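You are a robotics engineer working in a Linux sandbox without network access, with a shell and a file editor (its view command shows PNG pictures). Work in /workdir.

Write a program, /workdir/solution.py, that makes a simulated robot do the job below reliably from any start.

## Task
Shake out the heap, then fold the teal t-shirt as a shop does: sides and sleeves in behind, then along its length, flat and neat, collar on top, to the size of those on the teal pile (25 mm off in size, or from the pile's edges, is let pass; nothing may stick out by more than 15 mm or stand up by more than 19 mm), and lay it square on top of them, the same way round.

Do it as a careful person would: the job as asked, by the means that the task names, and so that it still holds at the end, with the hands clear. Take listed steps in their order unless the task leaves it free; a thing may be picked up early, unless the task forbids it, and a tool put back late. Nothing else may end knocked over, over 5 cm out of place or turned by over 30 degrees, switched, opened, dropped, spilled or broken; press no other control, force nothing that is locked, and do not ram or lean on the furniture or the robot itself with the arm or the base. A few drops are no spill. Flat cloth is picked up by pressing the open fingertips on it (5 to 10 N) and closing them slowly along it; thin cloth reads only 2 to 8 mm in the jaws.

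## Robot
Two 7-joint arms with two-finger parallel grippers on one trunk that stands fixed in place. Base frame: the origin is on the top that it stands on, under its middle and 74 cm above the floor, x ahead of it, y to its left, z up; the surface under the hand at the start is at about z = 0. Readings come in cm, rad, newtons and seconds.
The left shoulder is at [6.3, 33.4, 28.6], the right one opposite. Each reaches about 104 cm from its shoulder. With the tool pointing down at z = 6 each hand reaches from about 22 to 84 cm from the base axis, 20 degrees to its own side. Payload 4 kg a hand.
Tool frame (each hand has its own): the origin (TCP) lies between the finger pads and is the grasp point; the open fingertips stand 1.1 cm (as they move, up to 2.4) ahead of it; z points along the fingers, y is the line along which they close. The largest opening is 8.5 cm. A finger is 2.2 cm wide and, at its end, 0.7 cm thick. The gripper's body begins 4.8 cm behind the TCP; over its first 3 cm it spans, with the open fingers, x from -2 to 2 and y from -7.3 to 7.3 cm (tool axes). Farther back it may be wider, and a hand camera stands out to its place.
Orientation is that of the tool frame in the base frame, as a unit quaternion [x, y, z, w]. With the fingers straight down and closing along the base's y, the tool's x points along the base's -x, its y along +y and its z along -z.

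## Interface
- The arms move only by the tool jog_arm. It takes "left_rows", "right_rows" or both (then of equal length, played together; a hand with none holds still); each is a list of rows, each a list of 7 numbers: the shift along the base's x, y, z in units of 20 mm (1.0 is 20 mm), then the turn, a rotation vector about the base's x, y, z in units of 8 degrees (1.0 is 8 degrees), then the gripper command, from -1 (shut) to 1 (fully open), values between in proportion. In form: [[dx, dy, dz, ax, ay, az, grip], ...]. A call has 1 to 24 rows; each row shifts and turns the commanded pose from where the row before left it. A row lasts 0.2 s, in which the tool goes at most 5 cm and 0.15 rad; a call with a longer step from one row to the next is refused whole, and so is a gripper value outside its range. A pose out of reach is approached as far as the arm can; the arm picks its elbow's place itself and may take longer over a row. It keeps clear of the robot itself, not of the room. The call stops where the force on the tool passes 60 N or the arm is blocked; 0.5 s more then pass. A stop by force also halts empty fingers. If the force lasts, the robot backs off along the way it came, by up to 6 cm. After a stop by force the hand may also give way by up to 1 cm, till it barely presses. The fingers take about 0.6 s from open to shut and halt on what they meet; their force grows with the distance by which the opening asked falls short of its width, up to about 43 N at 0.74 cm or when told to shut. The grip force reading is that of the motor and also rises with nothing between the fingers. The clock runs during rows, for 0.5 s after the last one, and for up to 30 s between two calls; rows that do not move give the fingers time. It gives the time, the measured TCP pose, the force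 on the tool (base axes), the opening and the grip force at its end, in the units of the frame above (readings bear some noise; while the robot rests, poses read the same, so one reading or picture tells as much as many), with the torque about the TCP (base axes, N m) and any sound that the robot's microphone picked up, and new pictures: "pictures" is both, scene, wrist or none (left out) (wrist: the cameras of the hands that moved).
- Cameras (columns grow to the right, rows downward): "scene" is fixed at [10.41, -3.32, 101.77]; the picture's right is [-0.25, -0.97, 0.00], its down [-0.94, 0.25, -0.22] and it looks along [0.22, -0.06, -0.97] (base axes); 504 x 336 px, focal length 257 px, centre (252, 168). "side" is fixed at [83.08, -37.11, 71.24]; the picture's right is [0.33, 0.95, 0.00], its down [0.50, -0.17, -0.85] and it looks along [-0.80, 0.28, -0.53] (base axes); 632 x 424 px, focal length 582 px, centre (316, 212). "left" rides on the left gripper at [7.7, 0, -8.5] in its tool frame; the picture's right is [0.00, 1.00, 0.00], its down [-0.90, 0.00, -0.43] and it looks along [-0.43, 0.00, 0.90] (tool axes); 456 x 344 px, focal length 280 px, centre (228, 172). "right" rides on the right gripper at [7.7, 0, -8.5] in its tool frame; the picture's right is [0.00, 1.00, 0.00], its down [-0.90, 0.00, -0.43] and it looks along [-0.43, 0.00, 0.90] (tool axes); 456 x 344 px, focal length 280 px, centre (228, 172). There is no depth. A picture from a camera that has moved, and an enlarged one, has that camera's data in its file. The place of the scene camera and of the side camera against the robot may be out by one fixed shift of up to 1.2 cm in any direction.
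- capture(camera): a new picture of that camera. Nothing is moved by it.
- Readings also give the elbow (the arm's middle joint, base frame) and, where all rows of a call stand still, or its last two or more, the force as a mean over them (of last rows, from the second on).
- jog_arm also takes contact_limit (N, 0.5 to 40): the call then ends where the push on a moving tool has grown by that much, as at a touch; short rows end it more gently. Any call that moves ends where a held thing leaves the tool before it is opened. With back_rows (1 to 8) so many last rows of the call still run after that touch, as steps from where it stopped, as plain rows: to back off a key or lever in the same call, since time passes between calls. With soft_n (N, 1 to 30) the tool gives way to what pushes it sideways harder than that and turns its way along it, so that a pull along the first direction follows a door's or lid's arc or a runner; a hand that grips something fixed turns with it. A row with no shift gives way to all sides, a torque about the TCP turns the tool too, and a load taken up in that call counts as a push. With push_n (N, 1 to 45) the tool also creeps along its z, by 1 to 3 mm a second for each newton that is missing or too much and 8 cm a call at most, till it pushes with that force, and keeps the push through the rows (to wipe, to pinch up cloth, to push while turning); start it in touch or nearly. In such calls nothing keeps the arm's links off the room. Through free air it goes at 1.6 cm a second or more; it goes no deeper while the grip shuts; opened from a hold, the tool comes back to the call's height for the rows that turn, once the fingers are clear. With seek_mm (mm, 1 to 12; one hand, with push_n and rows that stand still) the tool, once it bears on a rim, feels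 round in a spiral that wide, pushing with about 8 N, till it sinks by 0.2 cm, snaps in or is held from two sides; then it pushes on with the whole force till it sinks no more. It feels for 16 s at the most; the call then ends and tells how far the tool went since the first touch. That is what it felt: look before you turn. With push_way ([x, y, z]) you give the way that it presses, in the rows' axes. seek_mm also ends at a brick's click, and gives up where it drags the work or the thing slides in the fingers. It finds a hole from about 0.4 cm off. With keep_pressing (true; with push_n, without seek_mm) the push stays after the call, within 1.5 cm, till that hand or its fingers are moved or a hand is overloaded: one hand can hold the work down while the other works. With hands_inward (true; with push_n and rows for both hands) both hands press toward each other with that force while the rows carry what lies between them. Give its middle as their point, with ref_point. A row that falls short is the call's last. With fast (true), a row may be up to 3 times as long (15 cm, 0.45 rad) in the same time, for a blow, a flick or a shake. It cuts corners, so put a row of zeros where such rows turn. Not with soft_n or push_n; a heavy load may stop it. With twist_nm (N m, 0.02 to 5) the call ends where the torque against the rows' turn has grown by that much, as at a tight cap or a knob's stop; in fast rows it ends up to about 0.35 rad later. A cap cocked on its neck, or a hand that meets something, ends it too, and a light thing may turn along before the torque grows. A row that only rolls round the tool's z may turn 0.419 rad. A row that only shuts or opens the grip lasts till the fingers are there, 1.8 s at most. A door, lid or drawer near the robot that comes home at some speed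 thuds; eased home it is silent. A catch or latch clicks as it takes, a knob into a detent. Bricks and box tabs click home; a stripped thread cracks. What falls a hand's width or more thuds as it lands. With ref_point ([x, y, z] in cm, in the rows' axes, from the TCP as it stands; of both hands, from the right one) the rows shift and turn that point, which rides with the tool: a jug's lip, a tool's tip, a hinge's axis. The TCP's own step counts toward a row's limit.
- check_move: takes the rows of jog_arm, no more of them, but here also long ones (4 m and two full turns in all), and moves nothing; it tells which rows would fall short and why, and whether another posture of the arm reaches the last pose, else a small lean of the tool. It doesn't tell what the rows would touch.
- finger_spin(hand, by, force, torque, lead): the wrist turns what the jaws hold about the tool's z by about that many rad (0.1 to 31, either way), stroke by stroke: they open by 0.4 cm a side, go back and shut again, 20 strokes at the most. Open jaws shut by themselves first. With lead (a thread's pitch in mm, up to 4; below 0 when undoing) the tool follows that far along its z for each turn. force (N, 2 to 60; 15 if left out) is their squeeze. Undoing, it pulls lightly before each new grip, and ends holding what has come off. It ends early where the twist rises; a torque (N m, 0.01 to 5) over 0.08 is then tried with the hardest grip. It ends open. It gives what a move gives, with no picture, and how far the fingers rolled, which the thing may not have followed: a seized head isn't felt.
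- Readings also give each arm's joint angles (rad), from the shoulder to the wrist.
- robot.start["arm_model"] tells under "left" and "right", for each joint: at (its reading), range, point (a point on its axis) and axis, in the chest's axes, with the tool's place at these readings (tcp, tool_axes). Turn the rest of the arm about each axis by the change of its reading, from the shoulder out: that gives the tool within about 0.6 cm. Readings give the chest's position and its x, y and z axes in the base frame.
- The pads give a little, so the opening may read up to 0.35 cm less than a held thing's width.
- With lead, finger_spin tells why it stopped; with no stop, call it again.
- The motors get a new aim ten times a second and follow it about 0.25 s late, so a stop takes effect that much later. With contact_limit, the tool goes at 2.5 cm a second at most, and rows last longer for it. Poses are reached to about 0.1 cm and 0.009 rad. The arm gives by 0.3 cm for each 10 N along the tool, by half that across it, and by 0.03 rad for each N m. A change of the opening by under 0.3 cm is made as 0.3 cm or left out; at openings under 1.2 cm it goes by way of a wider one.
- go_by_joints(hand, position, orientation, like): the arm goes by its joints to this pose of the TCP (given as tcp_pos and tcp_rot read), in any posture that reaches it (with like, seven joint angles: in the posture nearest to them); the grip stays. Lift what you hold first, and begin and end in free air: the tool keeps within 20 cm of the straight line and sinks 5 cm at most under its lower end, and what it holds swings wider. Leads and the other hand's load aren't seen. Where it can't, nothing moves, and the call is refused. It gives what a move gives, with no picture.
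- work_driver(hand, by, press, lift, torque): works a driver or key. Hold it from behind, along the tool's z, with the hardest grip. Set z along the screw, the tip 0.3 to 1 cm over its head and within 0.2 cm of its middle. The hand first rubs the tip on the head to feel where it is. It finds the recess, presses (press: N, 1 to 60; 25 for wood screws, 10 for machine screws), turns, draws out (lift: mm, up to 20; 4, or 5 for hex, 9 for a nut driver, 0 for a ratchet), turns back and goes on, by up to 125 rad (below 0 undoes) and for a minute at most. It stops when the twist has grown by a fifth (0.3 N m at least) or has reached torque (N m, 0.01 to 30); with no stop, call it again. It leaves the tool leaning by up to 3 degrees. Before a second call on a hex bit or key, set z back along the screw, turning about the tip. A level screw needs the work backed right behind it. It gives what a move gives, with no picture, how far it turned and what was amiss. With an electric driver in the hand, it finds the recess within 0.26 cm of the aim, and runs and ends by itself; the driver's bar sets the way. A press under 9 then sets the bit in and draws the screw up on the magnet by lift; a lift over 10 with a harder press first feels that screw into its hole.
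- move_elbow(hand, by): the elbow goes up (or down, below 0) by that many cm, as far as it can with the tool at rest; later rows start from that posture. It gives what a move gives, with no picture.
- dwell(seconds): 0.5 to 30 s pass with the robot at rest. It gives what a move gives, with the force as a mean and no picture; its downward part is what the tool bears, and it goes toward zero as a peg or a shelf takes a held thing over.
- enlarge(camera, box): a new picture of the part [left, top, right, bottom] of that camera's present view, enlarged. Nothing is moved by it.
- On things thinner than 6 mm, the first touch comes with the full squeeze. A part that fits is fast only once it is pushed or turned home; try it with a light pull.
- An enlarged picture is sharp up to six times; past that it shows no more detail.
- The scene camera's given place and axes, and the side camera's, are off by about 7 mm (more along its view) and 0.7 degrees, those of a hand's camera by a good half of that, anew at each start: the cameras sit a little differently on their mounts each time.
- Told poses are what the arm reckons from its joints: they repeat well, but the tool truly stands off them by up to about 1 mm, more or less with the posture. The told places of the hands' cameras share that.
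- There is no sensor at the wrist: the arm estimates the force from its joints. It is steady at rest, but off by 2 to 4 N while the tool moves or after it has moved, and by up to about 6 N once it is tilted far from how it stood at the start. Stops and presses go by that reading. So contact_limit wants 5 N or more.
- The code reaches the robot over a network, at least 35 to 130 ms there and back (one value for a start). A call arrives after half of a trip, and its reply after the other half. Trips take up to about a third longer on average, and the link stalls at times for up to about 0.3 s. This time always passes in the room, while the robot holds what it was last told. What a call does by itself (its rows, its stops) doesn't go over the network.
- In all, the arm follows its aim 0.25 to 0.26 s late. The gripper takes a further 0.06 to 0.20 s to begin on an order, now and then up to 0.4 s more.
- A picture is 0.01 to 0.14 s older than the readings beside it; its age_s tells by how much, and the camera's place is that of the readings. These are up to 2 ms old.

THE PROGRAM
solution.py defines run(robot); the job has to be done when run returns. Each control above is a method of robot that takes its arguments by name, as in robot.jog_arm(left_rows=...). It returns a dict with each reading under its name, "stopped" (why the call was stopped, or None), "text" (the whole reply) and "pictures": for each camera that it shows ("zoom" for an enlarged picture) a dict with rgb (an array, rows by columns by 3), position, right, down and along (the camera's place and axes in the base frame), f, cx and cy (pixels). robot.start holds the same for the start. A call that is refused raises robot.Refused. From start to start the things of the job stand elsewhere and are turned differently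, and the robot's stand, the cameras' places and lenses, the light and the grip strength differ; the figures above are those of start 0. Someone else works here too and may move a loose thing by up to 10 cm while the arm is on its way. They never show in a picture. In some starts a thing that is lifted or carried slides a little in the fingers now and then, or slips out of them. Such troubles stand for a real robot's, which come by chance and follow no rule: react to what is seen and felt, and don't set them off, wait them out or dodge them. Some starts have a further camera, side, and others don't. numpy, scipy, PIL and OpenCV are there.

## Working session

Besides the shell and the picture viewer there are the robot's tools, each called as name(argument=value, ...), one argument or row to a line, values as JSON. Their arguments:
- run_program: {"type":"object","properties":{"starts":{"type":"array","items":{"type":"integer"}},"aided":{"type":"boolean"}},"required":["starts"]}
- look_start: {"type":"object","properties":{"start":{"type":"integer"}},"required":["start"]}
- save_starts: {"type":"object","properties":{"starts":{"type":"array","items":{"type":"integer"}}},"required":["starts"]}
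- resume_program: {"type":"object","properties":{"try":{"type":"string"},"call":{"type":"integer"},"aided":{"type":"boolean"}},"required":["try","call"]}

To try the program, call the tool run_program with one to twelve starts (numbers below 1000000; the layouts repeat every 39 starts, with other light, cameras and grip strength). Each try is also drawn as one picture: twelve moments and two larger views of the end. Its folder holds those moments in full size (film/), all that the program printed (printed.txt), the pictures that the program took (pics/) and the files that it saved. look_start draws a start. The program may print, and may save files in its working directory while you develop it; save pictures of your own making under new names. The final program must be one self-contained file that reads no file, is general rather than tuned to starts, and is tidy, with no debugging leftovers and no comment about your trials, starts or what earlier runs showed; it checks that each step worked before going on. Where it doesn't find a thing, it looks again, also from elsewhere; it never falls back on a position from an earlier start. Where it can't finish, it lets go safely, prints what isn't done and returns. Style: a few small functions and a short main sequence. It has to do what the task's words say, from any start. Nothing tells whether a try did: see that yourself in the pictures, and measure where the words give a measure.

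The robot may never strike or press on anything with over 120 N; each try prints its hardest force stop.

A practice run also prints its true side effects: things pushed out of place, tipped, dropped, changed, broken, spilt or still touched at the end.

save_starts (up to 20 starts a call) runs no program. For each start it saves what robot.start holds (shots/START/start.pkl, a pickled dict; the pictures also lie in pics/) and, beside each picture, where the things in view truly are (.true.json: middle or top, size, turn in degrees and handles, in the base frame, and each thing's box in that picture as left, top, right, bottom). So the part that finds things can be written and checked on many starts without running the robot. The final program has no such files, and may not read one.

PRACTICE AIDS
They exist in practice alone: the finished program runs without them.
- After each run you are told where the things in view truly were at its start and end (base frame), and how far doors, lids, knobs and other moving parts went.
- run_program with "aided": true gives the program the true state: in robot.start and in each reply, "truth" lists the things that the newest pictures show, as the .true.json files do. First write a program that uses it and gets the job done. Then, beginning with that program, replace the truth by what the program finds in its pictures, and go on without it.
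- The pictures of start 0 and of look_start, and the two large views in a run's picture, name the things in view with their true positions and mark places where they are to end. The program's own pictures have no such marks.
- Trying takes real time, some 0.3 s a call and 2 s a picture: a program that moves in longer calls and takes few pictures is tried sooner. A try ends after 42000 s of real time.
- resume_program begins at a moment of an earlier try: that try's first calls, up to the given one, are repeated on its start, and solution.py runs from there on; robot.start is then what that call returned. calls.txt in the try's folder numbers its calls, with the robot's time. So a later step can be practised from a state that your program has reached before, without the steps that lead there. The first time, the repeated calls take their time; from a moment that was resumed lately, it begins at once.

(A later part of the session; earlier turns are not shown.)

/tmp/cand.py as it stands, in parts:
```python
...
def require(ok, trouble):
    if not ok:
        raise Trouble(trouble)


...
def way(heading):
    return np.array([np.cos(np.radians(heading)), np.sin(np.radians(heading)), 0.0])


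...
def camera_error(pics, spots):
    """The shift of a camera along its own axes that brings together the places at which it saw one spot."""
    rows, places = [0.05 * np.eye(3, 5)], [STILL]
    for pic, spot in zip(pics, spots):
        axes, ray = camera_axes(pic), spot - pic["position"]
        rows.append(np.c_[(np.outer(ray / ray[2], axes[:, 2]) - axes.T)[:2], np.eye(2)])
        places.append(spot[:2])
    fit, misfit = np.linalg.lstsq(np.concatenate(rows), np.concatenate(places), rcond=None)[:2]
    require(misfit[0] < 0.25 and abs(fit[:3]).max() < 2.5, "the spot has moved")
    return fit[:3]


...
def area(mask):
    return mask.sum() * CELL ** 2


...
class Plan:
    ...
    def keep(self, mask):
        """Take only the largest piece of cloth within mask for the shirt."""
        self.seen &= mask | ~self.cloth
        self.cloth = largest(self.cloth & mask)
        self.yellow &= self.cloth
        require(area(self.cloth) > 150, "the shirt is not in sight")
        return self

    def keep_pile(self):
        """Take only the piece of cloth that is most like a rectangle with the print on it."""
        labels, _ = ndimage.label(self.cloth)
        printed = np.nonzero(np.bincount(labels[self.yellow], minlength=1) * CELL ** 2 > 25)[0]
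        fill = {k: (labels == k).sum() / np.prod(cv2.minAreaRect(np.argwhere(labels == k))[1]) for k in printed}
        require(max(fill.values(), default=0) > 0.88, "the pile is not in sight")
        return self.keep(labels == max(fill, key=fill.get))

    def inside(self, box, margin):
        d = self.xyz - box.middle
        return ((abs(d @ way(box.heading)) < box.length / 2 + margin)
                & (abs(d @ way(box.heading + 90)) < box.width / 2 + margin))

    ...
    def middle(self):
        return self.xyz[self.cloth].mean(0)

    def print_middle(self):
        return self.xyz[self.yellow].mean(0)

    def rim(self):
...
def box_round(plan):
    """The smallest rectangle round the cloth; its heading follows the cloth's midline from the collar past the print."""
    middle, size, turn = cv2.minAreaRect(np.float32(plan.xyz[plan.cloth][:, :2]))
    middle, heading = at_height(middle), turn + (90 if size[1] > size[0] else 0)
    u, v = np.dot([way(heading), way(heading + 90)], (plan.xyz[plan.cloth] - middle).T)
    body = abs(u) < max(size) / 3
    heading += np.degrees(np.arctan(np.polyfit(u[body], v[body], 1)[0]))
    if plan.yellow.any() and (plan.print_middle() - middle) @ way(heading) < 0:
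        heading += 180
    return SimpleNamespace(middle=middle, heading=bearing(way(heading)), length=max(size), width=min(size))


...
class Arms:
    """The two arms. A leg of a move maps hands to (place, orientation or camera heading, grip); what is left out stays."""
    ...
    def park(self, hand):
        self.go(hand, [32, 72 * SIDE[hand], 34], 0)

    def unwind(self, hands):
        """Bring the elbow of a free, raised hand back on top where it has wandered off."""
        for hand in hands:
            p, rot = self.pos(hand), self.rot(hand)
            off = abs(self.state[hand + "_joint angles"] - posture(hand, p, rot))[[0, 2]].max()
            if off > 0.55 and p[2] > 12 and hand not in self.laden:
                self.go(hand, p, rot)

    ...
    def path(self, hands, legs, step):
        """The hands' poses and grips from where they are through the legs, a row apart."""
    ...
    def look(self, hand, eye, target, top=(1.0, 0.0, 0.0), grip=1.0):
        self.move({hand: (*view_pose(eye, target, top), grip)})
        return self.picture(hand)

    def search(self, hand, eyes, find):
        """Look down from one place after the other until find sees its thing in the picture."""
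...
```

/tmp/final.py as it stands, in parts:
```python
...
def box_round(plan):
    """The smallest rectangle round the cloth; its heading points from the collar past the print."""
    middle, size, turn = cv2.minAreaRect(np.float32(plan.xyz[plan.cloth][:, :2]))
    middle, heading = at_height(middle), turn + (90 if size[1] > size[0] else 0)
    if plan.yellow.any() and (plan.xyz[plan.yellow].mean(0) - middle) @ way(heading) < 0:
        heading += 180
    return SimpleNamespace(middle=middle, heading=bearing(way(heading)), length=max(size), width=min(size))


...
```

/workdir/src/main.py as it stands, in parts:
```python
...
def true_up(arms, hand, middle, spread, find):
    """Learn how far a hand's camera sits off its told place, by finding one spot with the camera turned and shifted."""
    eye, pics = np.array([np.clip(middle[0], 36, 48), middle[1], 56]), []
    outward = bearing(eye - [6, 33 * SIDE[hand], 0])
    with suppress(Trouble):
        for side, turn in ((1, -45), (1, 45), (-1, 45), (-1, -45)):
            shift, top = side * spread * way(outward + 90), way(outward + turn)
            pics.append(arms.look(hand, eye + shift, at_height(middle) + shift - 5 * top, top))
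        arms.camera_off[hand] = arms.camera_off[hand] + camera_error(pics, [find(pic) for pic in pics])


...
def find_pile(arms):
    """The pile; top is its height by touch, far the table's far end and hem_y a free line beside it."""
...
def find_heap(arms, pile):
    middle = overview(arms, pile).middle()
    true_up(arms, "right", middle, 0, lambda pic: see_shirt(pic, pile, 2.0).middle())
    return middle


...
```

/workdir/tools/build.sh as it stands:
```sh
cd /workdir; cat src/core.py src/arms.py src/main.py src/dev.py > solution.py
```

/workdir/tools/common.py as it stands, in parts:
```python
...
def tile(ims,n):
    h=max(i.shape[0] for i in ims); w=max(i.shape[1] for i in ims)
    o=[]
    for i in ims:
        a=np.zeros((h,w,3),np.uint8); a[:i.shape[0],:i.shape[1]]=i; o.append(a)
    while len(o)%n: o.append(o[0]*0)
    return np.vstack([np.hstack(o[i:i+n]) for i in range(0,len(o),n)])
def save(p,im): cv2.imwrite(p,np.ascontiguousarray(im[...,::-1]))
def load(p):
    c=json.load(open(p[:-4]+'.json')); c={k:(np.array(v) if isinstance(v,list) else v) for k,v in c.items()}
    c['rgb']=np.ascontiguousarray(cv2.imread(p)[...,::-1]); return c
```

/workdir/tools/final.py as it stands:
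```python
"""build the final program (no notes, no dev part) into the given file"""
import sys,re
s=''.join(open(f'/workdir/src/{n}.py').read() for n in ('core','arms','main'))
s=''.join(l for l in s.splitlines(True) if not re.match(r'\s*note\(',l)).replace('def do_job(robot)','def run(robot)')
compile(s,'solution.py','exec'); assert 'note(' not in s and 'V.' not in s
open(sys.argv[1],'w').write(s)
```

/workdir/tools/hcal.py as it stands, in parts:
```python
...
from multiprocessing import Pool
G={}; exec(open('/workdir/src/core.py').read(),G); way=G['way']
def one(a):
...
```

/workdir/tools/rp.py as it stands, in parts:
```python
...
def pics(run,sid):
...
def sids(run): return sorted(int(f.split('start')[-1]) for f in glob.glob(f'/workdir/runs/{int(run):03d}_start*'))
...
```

```bash
cd /workdir && cp old/solution27.py solution.py && cat > /tmp/cal.py <<'E'
import sys,pickle; sys.path.insert(0,'/workdir/tools')
from rp import *
G={}; exec(open('/tmp/cand.py').read(),G); way=G['way']
T={259:(43,34.9,0),132:(47.2,34.5,1),388:(42.2,29.5,1),381:(48.3,29.9,-9),364:(49.8,22.3,7),155:(49.1,19.2,-6),164:(49.7,36.6,1),42:(48.7,39.5,-4),117:(36.9,24.4,0),377:(50.7,39.1,-1),370:(41.4,40.4,3),343:(41.3,25.3,2)}
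np.set_printoptions(suppress=True,linewidth=220,precision=2)
A=[];ims=[]
for sid in sids(28):
    c=np.array([*T[sid][:2],0]); h=T[sid][2]; uv=lambda p:[(p-c)@way(h),(p-c)@way(h+90)]
    log=open(f'runs/028_start{sid}/log.txt').read()
    print(sid,*re.findall(r'## (camera.*|SHORT.*|unwind.*|REF.*)',log),sep=' | ')
    P=pics(28,sid); top=float(re.search(r'top=(\S+)',log).group(1))
    L=[load(f) for t,f,_ in P if 'true_up_left' in t]; R=[load(f) for t,f,_ in P if 'true_up_right' in t]
    M=[load(f) for t,f,_ in P if 'measure_pile' in t]; last=load(P[-1][1])
    fix=lambda p,o:{**p,'position':p['position']+o@G['camera_axes'](p)}
    oL=G['camera_error'](L,[G['Plan'](p,top).keep_pile().print_middle() for p in L])
    b0=G['box_round'](G['Plan'](M[0],top-0.7).keep_pile()); b=G['box_round'](G['Plan'](fix(M[0],oL),top-0.7).keep_pile()); b.top=top
    try: oR=G['camera_error'](R,[G['see_shirt'](p,b,2.0).middle() for p in R])
    except Exception: oR=np.zeros(3)
    pr=lambda p:G['Plan'](p,top).keep(G['Plan'](p).inside(b,3)).print_middle()
    A.append([sid,*uv(b0.middle),b0.length,b0.width,*uv(b.middle),b.length,b.width,*uv(pr(fix(M[0],oL))),*uv(pr(last)),*uv(pr(fix(last,oR))),top])
    if sid in (117,370,364,377): ims+=[p['rgb'] for p in (L[0],L[2],R[0],R[1])]
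A=np.array(A); print(A); print(A.mean(0)); print(A.std(0)); save('view/a.png',tile(ims,4))
E
python /tmp/cal.py
```

```text
42 | camera off=[0.5, 0.6, 4.1] spot=[57.7, 39.9] misfit=0.14 | camera off=[3.0, -1.5, 1.3] spot=[26.4, 6.0] misfit=0.18
117 | camera off=[0.3, 1.4, -9.3] spot=[45.7, 25.4] misfit=0.09 | camera off=[1.7, -3.0, -0.3] spot=[16.7, -10.9] misfit=0.05
132 | camera off=[-2.5, -1.1, 1.6] spot=[56.2, 35.7] misfit=0.2 | camera off=[5.3, 1.4, -0.4] spot=[25.3, 0.9] misfit=0.07
155 | camera off=[4.0, 3.6, 3.9] spot=[58.4, 19.4] misfit=0.09 | camera off=[-1.1, 2.9, 1.0] spot=[31.7, -14.6] misfit=0.1
164 | camera off=[6.2, -1.9, -11.6] spot=[58.6, 37.9] misfit=0.11 | camera off=[1.2, 3.1, 0.7] spot=[57.1, -12.8] misfit=0.04
259 | camera off=[1.0, -10.1, -0.7] spot=[49.5, -13.4] misfit=0.06Traceback (most recent call last):
  File "/tmp/cal.py", line 15, in <module>
    oL=G['camera_error'](L,[G['Plan'](p,top).keep_pile().print_middle() for p in L])
                            ~~~~~~~~~~~~~~~~~~~~~~~~~~^^
  File "<string>", line 223, in keep_pile
  File "<string>", line 35, in require
Trouble: the pile is not in sight
```

View /workdir/view/a.png

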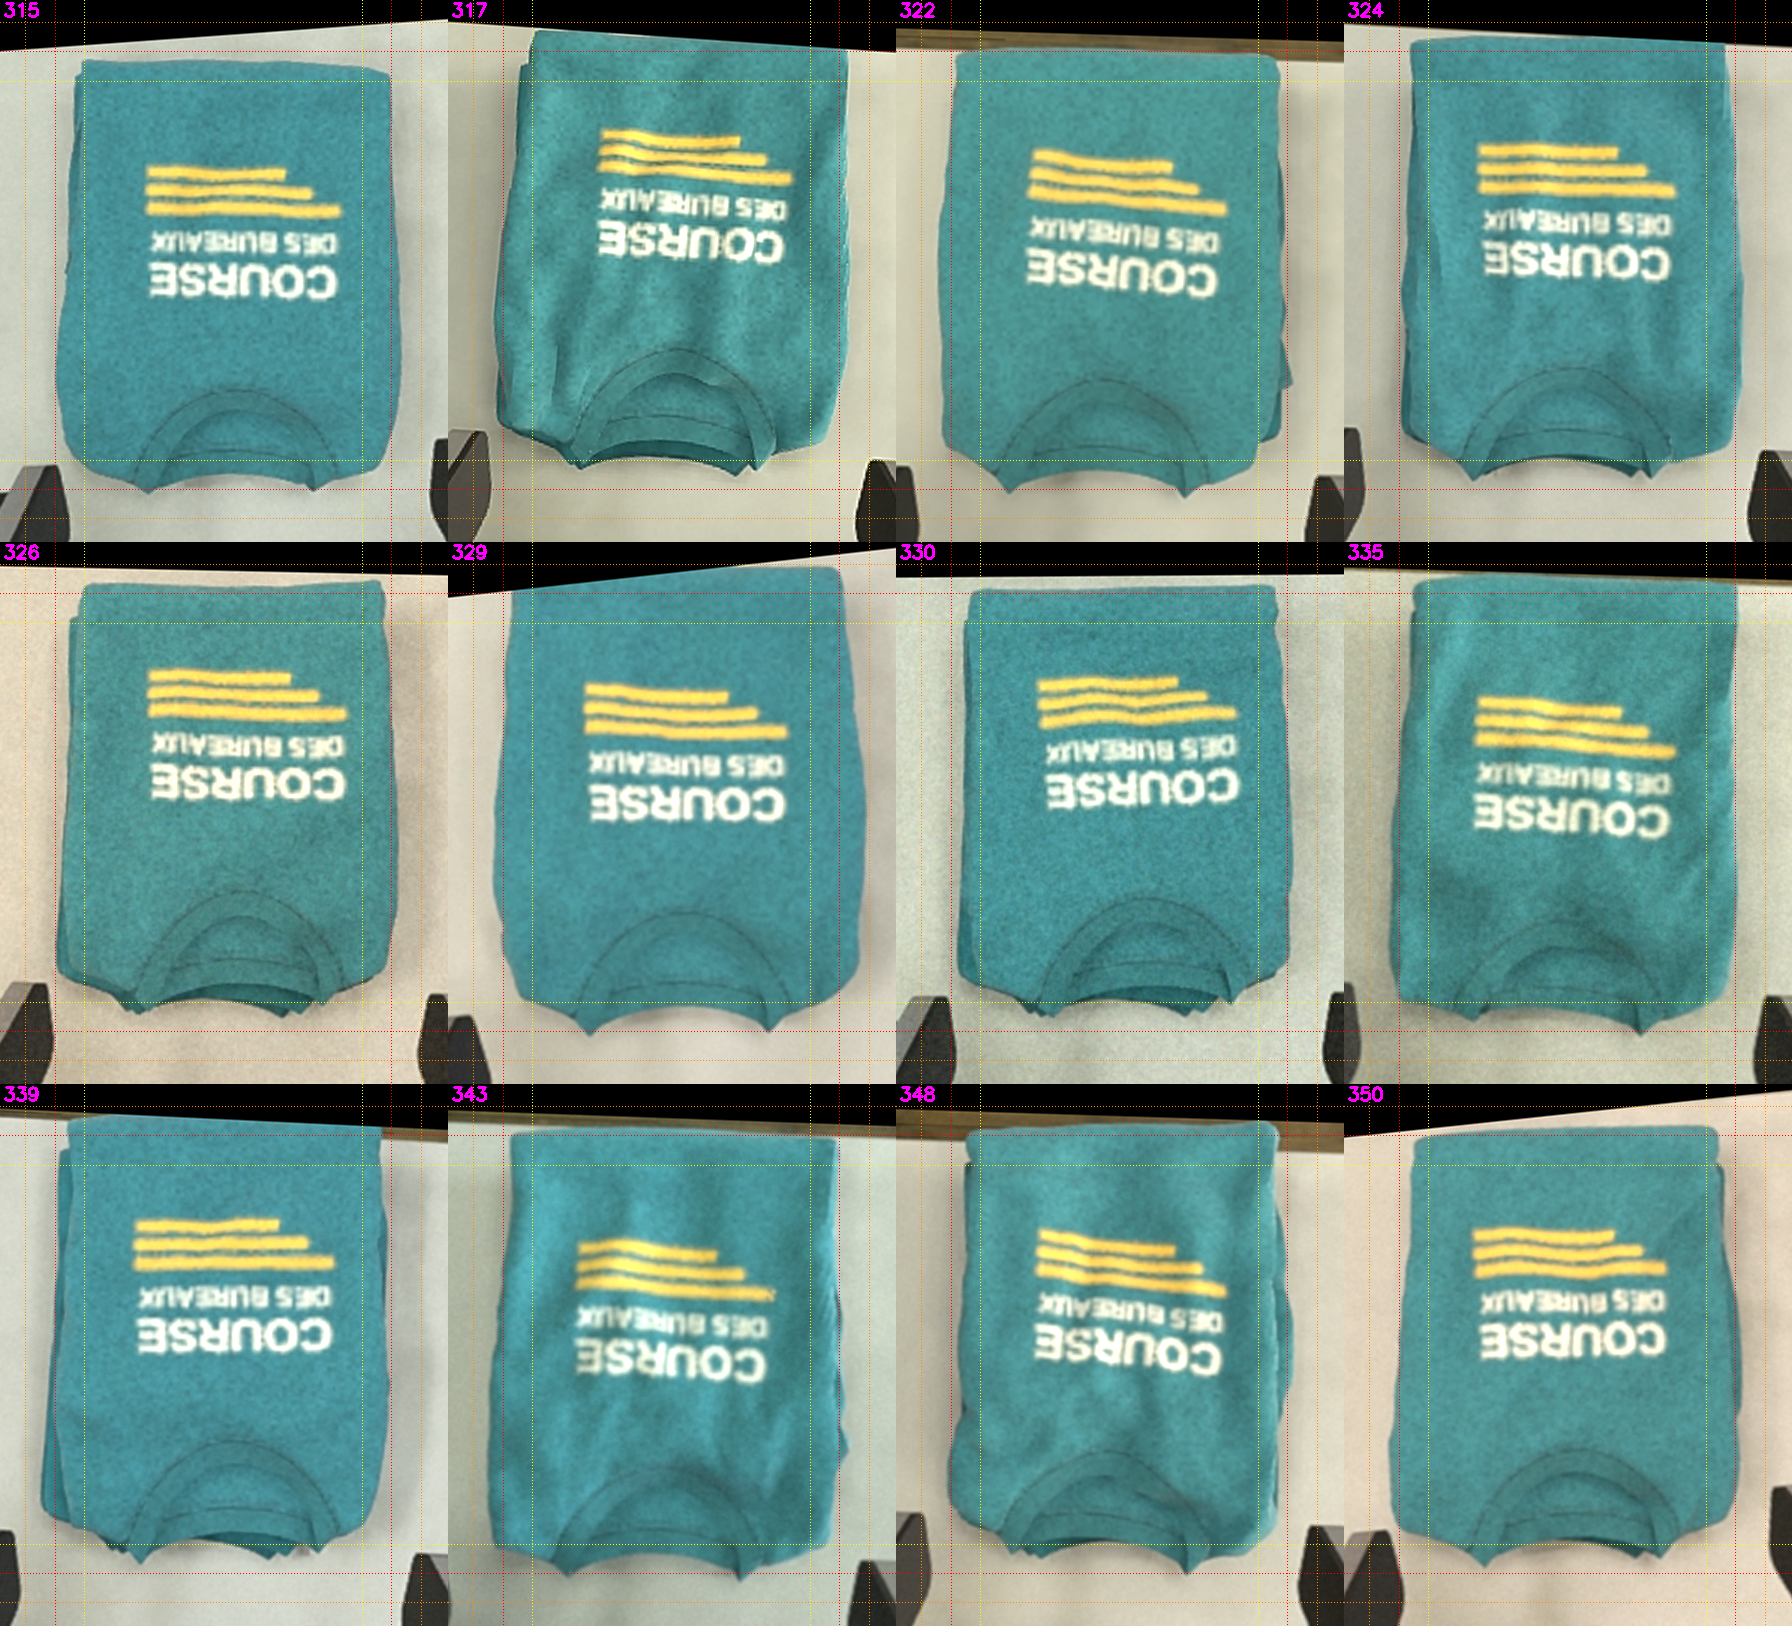

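```bash
cd /workdir && python - <<'E'
def sub(f,a,b):
    s=open(f).read(); assert s.count(a)==1,(f,a,s.count(a)); open(f,'w').write(s.replace(a,b))
sub('src/core.py','''    def print_middle(self):
        return self.xyz[self.yellow].mean(0)
''','''    def print_in(self, box):
        """The middle of the print's stripes within a box."""
        stripes = self.yellow & self.inside(box, 0)
        require(area(stripes) > 20, "the print is not in sight")
        return self.xyz[stripes].mean(0)
''')
sub('src/core.py','plan.print_middle()','plan.xyz[plan.yellow].mean(0)')
sub('src/main.py','.keep_pile().print_middle()','.print_in(pile)')
sub('/tmp/cal.py',"oL=G['camera_error'](L,[G['Plan'](p,top).keep_pile().print_middle() for p in L])","bs=G['box_round'](G['Plan'](load(P[0][1]),3).keep_pile()); oL=G['camera_error'](L,[G['Plan'](p,top).print_in(bs) for p in L]); print('   areas',[round(G['area'](G['Plan'](p,top).yellow&G['Plan'](p,top).inside(bs,0)),1) for p in L],np.round([bs.length,bs.width,bs.heading-h],1))")
sub('/tmp/cal.py',"G['Plan'](p,top).keep(G['Plan'](p).inside(b,3)).print_middle()","G['Plan'](p,top).print_in(b)")
sub('/tmp/cal.py',"(117,370,364,377)","(117,370,364,259)")
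E
python tools/final.py /tmp/cand.py; python /tmp/cal.py
```

```text
42 | camera off=[0.5, 0.6, 4.1] spot=[57.7, 39.9] misfit=0.14 | camera off=[3.0, -1.5, 1.3] spot=[26.4, 6.0] misfit=0.18
   areas [np.float64(51.9), np.float64(53.0), np.float64(53.2), np.float64(53.6)] [36.2 28.3 -0.6]
117 | camera off=[0.3, 1.4, -9.3] spot=[45.7, 25.4] misfit=0.09 | camera off=[1.7, -3.0, -0.3] spot=[16.7, -10.9] misfit=0.05Traceback (most recent call last):
  File "/tmp/cal.py", line 15, in <module>
    bs=G['box_round'](G['Plan'](load(P[0][1]),3).keep_pile()); oL=G['camera_error'](L,[G['Plan'](p,top).print_in(bs) for p in L]); print('   areas',[round(G['area'](G['Plan'](p,top).yellow&G['Plan'](p,top).inside(bs,0)),1) for p in L],np.round([bs.length,bs.width,bs.heading-h],1))
                      ~~~~~~~~~~~~~~~~~~~~~~~~~~~~~~~~~~~~^^
  File "<string>", line 223, in keep_pile
  File "<string>", line 35, in require
Trouble: the pile is not in sight
```

View /workdir/view/a.png

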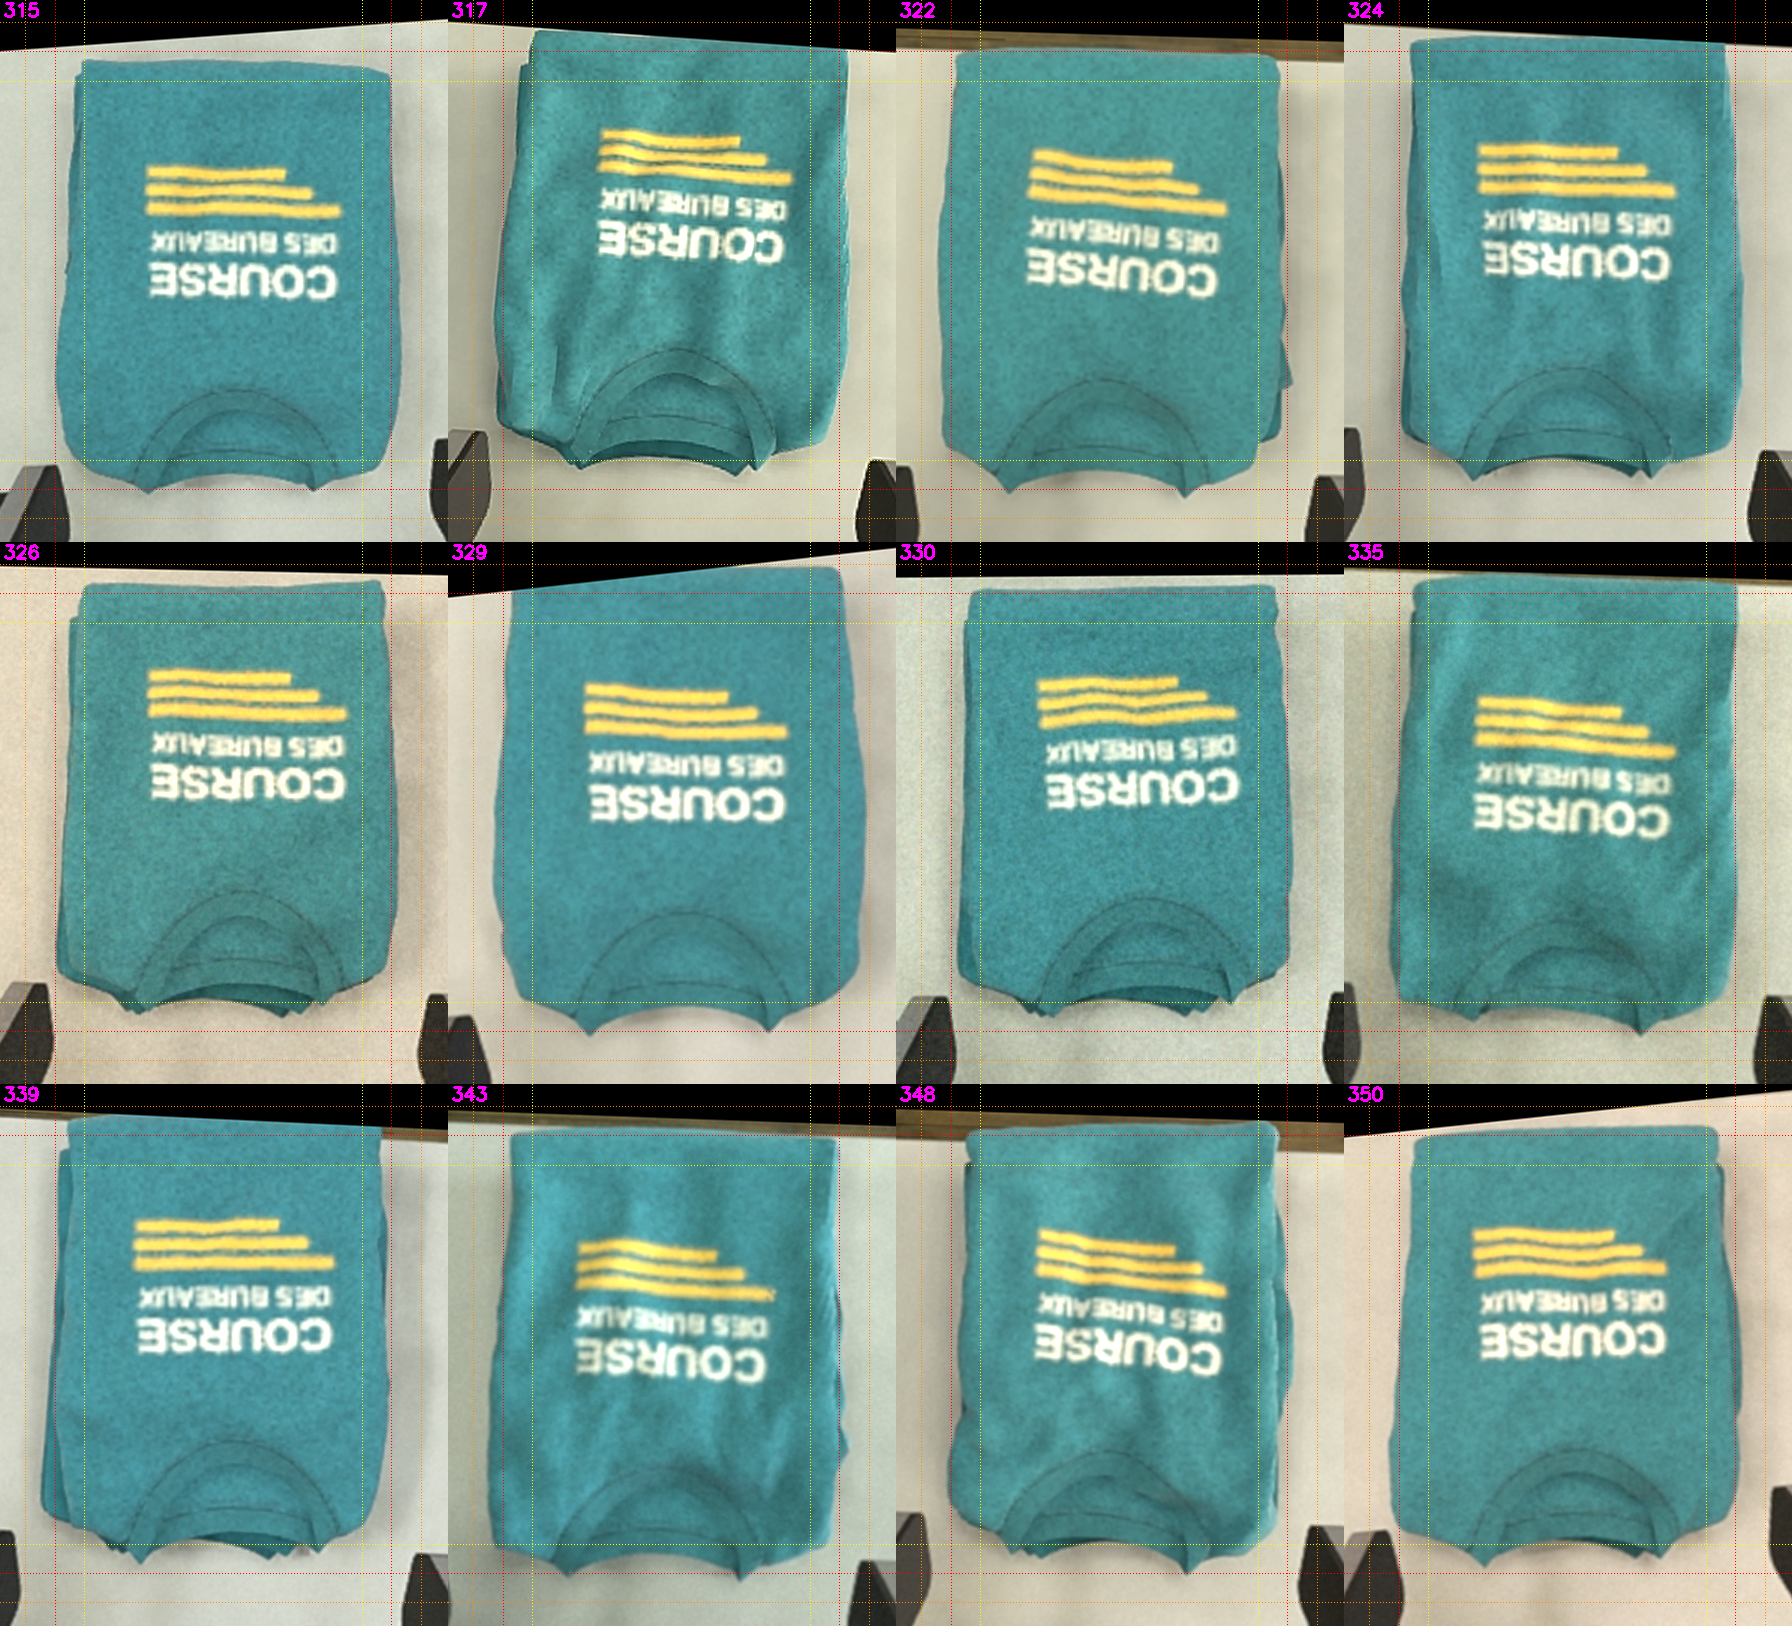

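```bash
cd /workdir && sed -i "s/load(P\[0\]\[1\])/load([f for t,f,_ in P if t.startswith('find_pile-look')][-1])/; s/\[round(G\['area'\]/[int(G['area']/; s/inside(bs,0)),1) for/inside(bs,0))) for/" /tmp/cal.py && grep PIC runs/028_start117/log.txt | head -3 && sed -i "s/for p in (L\[0\],L\[2\],R\[0\],R\[1\])/for p in (load(P[0][1]),L[2],R[0],R[1])/" /tmp/cal.py && python /tmp/cal.py
```

```text
4 PIC find_pile-look_left
6 PIC find_pile-look_left
11 PIC find_pile-true_up_left
42 | camera off=[0.5, 0.6, 4.1] spot=[57.7, 39.9] misfit=0.14 | camera off=[3.0, -1.5, 1.3] spot=[26.4, 6.0] misfit=0.18
   areas [51, 53, 53, 53] [36.2 28.3 -0.6]
117 | camera off=[0.3, 1.4, -9.3] spot=[45.7, 25.4] misfit=0.09 | camera off=[1.7, -3.0, -0.3] spot=[16.7, -10.9] misfit=0.05
   areas [54, 53, 54, 55] [34.7 27.  -8.2]
132 | camera off=[-2.5, -1.1, 1.6] spot=[56.2, 35.7] misfit=0.2 | camera off=[5.3, 1.4, -0.4] spot=[25.3, 0.9] misfit=0.07
   areas [45, 44, 43, 44] [36.  28.2 -0. ]
155 | camera off=[4.0, 3.6, 3.9] spot=[58.4, 19.4] misfit=0.09 | camera off=[-1.1, 2.9, 1.0] spot=[31.7, -14.6] misfit=0.1
   areas [48, 48, 48, 48] [36.4 29.  -0.3]
164 | camera off=[6.2, -1.9, -11.6] spot=[58.6, 37.9] misfit=0.11 | camera off=[1.2, 3.1, 0.7] spot=[57.1, -12.8] misfit=0.04
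   areas [48, 50, 49, 50] [35.1 27.6 -0.5]
259 | camera off=[1.0, -10.1, -0.7] spot=[49.5, -13.4] misfit=0.06Traceback (most recent call last):
  File "/tmp/cal.py", line 15, in <module>
    bs=G['box_round'](G['Plan'](load([f for t,f,_ in P if t.startswith('find_pile-look')][-1]),3).keep_pile()); oL=G['camera_error'](L,[G['Plan'](p,top).print_in(bs) for p in L]); print('   areas',[int(G['area'](G['Plan'](p,top).yellow&G['Plan'](p,top).inside(bs,0))) for p in L],np.round([bs.length,bs.width,bs.heading-h],1))
                                                                                                                                        ~~~~~~~~~~~~~~~~~~~~~~~~~^^^^
  File "<string>", line 241, in print_in
  File "<string>", line 35, in require
Trouble: the print is not in sight
```

```bash
cd /workdir && cat > /tmp/v.py <<'E'
import sys; sys.path.insert(0,'/workdir/tools')
from rp import *
G={}; exec(open('/tmp/cand.py').read(),G)
P=[load(f) for t,f,_ in pics(28,259) if 'true_up_left' in t]+[load(f) for t,f,_ in pics(28,117)[:2]]+[load(f) for t,f,_ in pics(28,370) if 'true_up_right' in t][:2]
ims=[]
for p in P:
    c,y,_=G['colours'](p); im=p['rgb'].copy(); im[y]=(255,0,255)
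    cs,_=cv2.findContours(np.uint8(c),cv2.RETR_LIST,cv2.CHAIN_APPROX_NONE); cv2.drawContours(im,cs,-1,(255,0,0),1); ims.append(im)
save('view/a.png',tile(ims,4))
E
python /tmp/v.py
```

```text
(no output)
```

View /workdir/view/a.png

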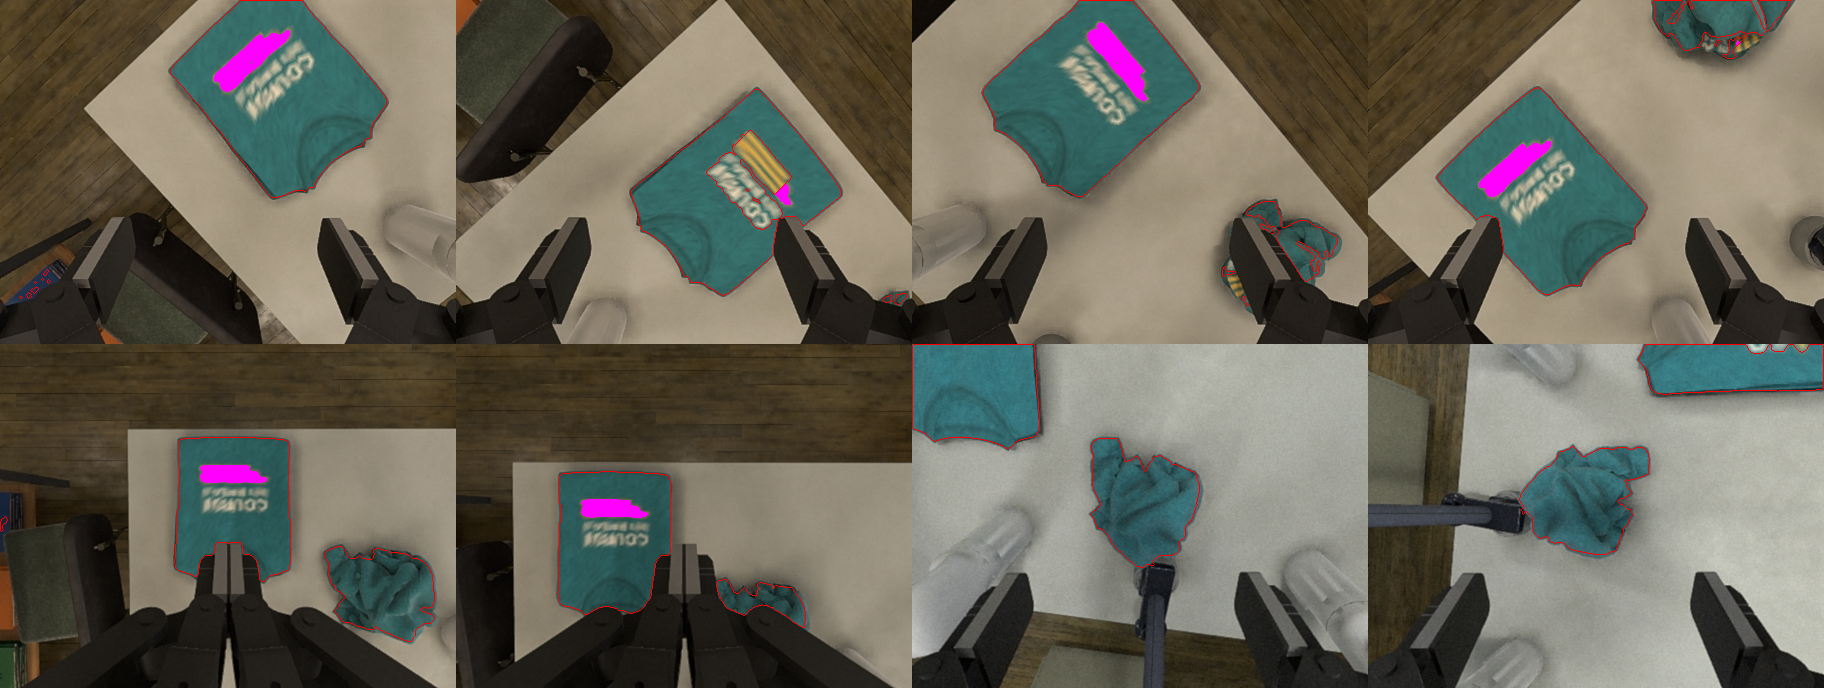

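```bash
cd /workdir && python - <<'E'
def sub(f,a,b):
    s=open(f).read(); assert s.count(a)==1,(f,a,s.count(a)); open(f,'w').write(s.replace(a,b))
sub('src/main.py','side * spread * way(outward + 90), way(outward + turn)','side * spread * way(outward + turn + 90), way(outward + turn)')
sub('src/core.py','misfit[0] < 0.25','misfit[0] < 0.8')
E
python tools/final.py /tmp/cand.py && (python tools/fakec.py 0 3 6 8 11 19 > /tmp/f1.txt 2>&1 & python tools/fakec.py 21 26 27 31 36 38 > /tmp/f2.txt 2>&1; wait); cat /tmp/f1.txt /tmp/f2.txt | grep -E "true_up|find_heap|find_pile|take_tip|Error|Trace|start"
sh tools/build.sh && cat >> solution.py <<'E'
def do_job(robot):
    arms = Arms(robot)
    pile = find_pile(arms)
    middle = find_heap(arms, pile)
    arms.park("left")
    pic = arms.look("right", [pile.middle[0], min(pile.middle[1] - 28, 2), 52], pile.middle + [0, -12, 0])
E
```

```text
start 0 time 469 lay_on_pile
start 3 time 475 lay_on_pile
start 6 time 475 lay_on_pile
start 8 time 473 lay_on_pile
start 11 time 465 lay_on_pile
start 19 time 474 lay_on_pile
start 21 time 468 lay_on_pile
start 26 time 476 lay_on_pile
start 27 time 469 lay_on_pile
start 31 time 470 lay_on_pile
start 36 time 465 lay_on_pile
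start 38 time 465 lay_on_pile
```

run_program(
  starts=[259,132,388,381,364,155,164,42,117,377,370,343],
)

```text
start 259: the program ran to its end; ended at 69 s after 37 calls; force stops 0; side effects: none; picture: runs/029_start259/film.png
truly, at the start (base frame, cm): teal t-shirt middle [48.2, -13.9, 4.4], its own corners (two of the hem, then the upper outer ends) [[49.0, -23.2, 0.3], [46.4, -12.8, 0.2], [60.7, -21.9, 1.2], [42.3, -20.7, 0.1]], the middle of its top edge [51.4, -2.9, 0.5], 12% lying open
truly, at the end (base frame, cm): teal t-shirt middle [48.2, -13.9, 4.4], its own corners (two of the hem, then the upper outer ends) [[49.0, -23.2, 0.3], [46.4, -12.8, 0.2], [60.7, -21.9, 1.2], [42.3, -20.7, 0.1]], the middle of its top edge [51.4, -2.9, 0.5], 12% lying open

start 132: the program ran to its end; ended at 66 s after 37 calls; force stops 0; side effects: none; picture: runs/029_start132/film.png
truly, at the start (base frame, cm): teal t-shirt middle [26.1, 0.1, 4.4], its own corners (two of the hem, then the upper outer ends) [[35.4, 1.9, 0.4], [25.3, -1.9, 0.2], [32.9, 13.7, 1.2], [33.6, -5.2, 0.1]], the middle of its top edge [14.8, 2.2, 0.4], 12% lying open; folded teal t-shirt middle [47.2, 34.5, 2.9], turned 91.0 degrees; folded teal t-shirt middle [45.4, 35.1, 0.9], turned 89.0 degrees
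truly, at the end (base frame, cm): teal t-shirt middle [26.1, 0.1, 4.4], its own corners (two of the hem, then the upper outer ends) [[35.4, 1.9, 0.4], [25.3, -1.9, 0.2], [32.9, 13.7, 1.2], [33.6, -5.2, 0.1]], the middle of its top edge [14.8, 2.2, 0.4], 12% lying open

start 388: the program ran to its end; ended at 68 s after 37 calls; force stops 0; side effects: none; picture: runs/029_start388/film.png
truly, at the start (base frame, cm): teal t-shirt middle [22.5, -5.5, 4.4], its own corners (two of the hem, then the upper outer ends) [[31.1, -1.6, 0.4], [22.1, -7.6, 0.2], [25.9, 9.3, 1.2], [31.0, -8.8, 0.1]], the middle of its top edge [11.0, -6.1, 0.4], 12% lying open; folded teal t-shirt middle [42.2, 29.5, 2.9], turned 91.0 degrees; folded teal t-shirt middle [40.4, 30.1, 0.9], turned 89.0 degrees
truly, at the end (base frame, cm): teal t-shirt middle [22.5, -5.5, 4.4], its own corners (two of the hem, then the upper outer ends) [[31.1, -1.6, 0.4], [22.1, -7.6, 0.2], [25.9, 9.3, 1.2], [31.0, -8.8, 0.1]], the middle of its top edge [11.0, -6.1, 0.4], 12% lying open

start 381: the program ran to its end; ended at 70 s after 37 calls; force stops 0; side effects: none; picture: runs/029_start381/film.png
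truly, at the start (base frame, cm): teal t-shirt middle [28.5, -6.2, 4.4], its own corners (two of the hem, then the upper outer ends) [[37.6, -3.8, 0.4], [27.7, -8.3, 0.2], [34.3, 7.8, 1.2], [36.2, -11.0, 0.1]], the middle of its top edge [17.1, -4.9, 0.4], 12% lying open; folded teal t-shirt middle [48.3, 29.9, 2.9], turned 81.0 degrees; folded teal t-shirt middle [46.9, 31.1, 0.9], turned 79.0 degrees
truly, at the end (base frame, cm): teal t-shirt middle [28.5, -6.2, 4.4], its own corners (two of the hem, then the upper outer ends) [[37.6, -3.8, 0.4], [27.7, -8.3, 0.2], [34.3, 7.8, 1.2], [36.2, -11.0, 0.1]], the middle of its top edge [17.1, -4.9, 0.4], 12% lying open

start 364: the program ran to its end; ended at 70 s after 37 calls; force stops 0; side effects: none; picture: runs/029_start364/film.png
truly, at the start (base frame, cm): teal t-shirt middle [53.2, -28.9, 4.4], its own corners (two of the hem, then the upper outer ends) [[54.0, -38.2, 0.3], [51.4, -27.8, 0.2], [65.7, -36.9, 1.2], [47.3, -35.7, 0.1]], the middle of its top edge [56.4, -17.9, 0.5], 12% lying open; folded teal t-shirt middle [49.8, 22.3, 2.9], turned 97.0 degrees; folded teal t-shirt middle [48.1, 22.3, 0.9], turned 94.0 degrees
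truly, at the end (base frame, cm): teal t-shirt middle [53.2, -28.9, 4.4], its own corners (two of the hem, then the upper outer ends) [[54.0, -38.2, 0.3], [51.4, -27.8, 0.2], [65.7, -36.9, 1.2], [47.3, -35.7, 0.1]], the middle of its top edge [56.4, -17.9, 0.5], 12% lying open

start 155: the program ran to its end; ended at 68 s after 37 calls; force stops 0; side effects: none; picture: runs/029_start155/film.png
truly, at the start (base frame, cm): teal t-shirt middle [32.4, -15.5, 4.4], its own corners (two of the hem, then the upper outer ends) [[41.7, -13.8, 0.4], [31.5, -17.5, 0.2], [39.3, -1.9, 1.2], [39.8, -20.8, 0.1]], the middle of its top edge [21.1, -13.3, 0.4], 12% lying open; folded teal t-shirt middle [49.1, 19.2, 2.9], turned 84.0 degrees; folded teal t-shirt middle [47.6, 20.6, 0.9], turned 81.0 degrees
truly, at the end (base frame, cm): teal t-shirt middle [32.4, -15.5, 4.4], its own corners (two of the hem, then the upper outer ends) [[41.7, -13.8, 0.4], [31.5, -17.5, 0.2], [39.3, -1.9, 1.2], [39.8, -20.8, 0.1]], the middle of its top edge [21.1, -13.3, 0.4], 12% lying open

start 164: the program ran to its end; ended at 69 s after 37 calls; force stops 0; side effects: none; picture: runs/029_start164/film.png
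truly, at the start (base frame, cm): teal t-shirt middle [57.8, -12.2, 4.4], its own corners (two of the hem, then the upper outer ends) [[57.0, -2.8, 0.3], [59.6, -13.2, 0.2], [45.2, -4.2, 1.2], [63.7, -5.3, 0.1]], the middle of its top edge [54.6, -23.1, 0.5], 12% lying open
truly, at the end (base frame, cm): teal t-shirt middle [57.8, -12.2, 4.4], its own corners (two of the hem, then the upper outer ends) [[57.0, -2.8, 0.3], [59.6, -13.2, 0.2], [45.2, -4.2, 1.2], [63.7, -5.3, 0.1]], the middle of its top edge [54.6, -23.1, 0.5], 12% lying open

start 42: the program ran to its end; ended at 67 s after 37 calls; force stops 0; side effects: none; picture: runs/029_start42/film.png
truly, at the start (base frame, cm): teal t-shirt middle [27.3, 5.2, 4.4], its own corners (two of the hem, then the upper outer ends) [[36.6, 6.3, 0.4], [26.3, 3.3, 0.2], [35.0, 18.3, 1.2], [34.3, -0.6, 0.1]], the middle of its top edge [16.2, 8.2, 0.4], 12% lying open; folded teal t-shirt middle [48.7, 39.5, 2.9], turned 86.0 degrees; folded teal t-shirt middle [47.1, 40.9, 0.9], turned 83.0 degrees
truly, at the end (base frame, cm): teal t-shirt middle [27.3, 5.2, 4.4], its own corners (two of the hem, then the upper outer ends) [[36.6, 6.3, 0.4], [26.3, 3.3, 0.2], [35.0, 18.3, 1.2], [34.3, -0.6, 0.1]], the middle of its top edge [16.2, 8.2, 0.4], 12% lying open

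start 117: the program ran to its end; ended at 76 s after 39 calls; force stops 0; side effects: none; picture: runs/029_start117/film.png
truly, at the start (base frame, cm): teal t-shirt middle [18.2, -11.7, 4.4], its own corners (two of the hem, then the upper outer ends) [[27.6, -12.3, 0.4], [16.8, -13.4, 0.2], [28.1, -0.2, 1.2], [24.0, -18.6, 0.1]], the middle of its top edge [7.7, -6.9, 0.4], 12% lying open; folded teal t-shirt middle [36.9, 24.4, 2.9], turned 90.0 degrees; folded teal t-shirt middle [35.1, 25.3, 0.9], turned 87.0 degrees
truly, at the end (base frame, cm): teal t-shirt middle [18.2, -11.7, 4.4], its own corners (two of the hem, then the upper outer ends) [[27.6, -12.3, 0.4], [16.8, -13.4, 0.2], [28.1, -0.2, 1.2], [24.0, -18.6, 0.1]], the middle of its top edge [7.7, -6.9, 0.4], 12% lying open

start 377: the program ran to its end; ended at 72 s after 37 calls; force stops 0; side effects: none; picture: runs/029_start377/film.png
truly, at the start (base frame, cm): teal t-shirt middle [26.1, 4.7, 4.4], its own corners (two of the hem, then the upper outer ends) [[35.5, 4.0, 0.4], [24.7, 3.0, 0.2], [36.1, 16.1, 1.2], [31.8, -2.3, 0.1]], the middle of its top edge [15.7, 9.7, 0.4], 12% lying open; folded teal t-shirt middle [50.7, 39.1, 2.9], turned 89.0 degrees; folded teal t-shirt middle [49.0, 40.0, 0.9], turned 87.0 degrees
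truly, at the end (base frame, cm): teal t-shirt middle [26.1, 4.7, 4.4], its own corners (two of the hem, then the upper outer ends) [[35.5, 4.0, 0.4], [24.7, 3.0, 0.2], [36.1, 16.1, 1.2], [31.8, -2.3, 0.1]], the middle of its top edge [15.7, 9.7, 0.4], 12% lying open

start 370: the program ran to its end; ended at 68 s after 37 calls; force stops 0; side effects: none; picture: runs/029_start370/film.png
truly, at the start (base frame, cm): teal t-shirt middle [17.0, 4.4, 4.4], its own corners (two of the hem, then the upper outer ends) [[26.3, 2.4, 0.4], [15.5, 2.9, 0.2], [28.5, 14.4, 1.2], [21.8, -3.3, 0.1]], the middle of its top edge [7.4, 10.7, 0.4], 12% lying open; folded teal t-shirt middle [41.4, 40.4, 2.9], turned 93.0 degrees; folded teal t-shirt middle [39.7, 40.7, 0.9], turned 91.0 degrees
truly, at the end (base frame, cm): teal t-shirt middle [17.0, 4.4, 4.4], its own corners (two of the hem, then the upper outer ends) [[26.3, 2.4, 0.4], [15.5, 2.9, 0.2], [28.5, 14.4, 1.2], [21.8, -3.3, 0.1]], the middle of its top edge [7.4, 10.7, 0.4], 12% lying open

start 343: the program ran to its end; ended at 67 s after 37 calls; force stops 0; side effects: none; picture: runs/029_start343/film.png
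truly, at the start (base frame, cm): teal t-shirt middle [17.0, -10.0, 4.4], its own corners (two of the hem, then the upper outer ends) [[26.4, -10.6, 0.4], [15.6, -11.7, 0.2], [26.8, 1.6, 1.2], [22.9, -16.9, 0.1]], the middle of its top edge [6.5, -5.2, 0.4], 12% lying open; folded teal t-shirt middle [41.3, 25.3, 2.9], turned 92.0 degrees; folded teal t-shirt middle [39.5, 25.9, 0.9], turned 89.0 degrees
truly, at the end (base frame, cm): teal t-shirt middle [17.0, -10.0, 4.4], its own corners (two of the hem, then the upper outer ends) [[26.4, -10.6, 0.4], [15.6, -11.7, 0.2], [26.8, 1.6, 1.2], [22.9, -16.9, 0.1]], the middle of its top edge [6.5, -5.2, 0.4], 12% lying open
```

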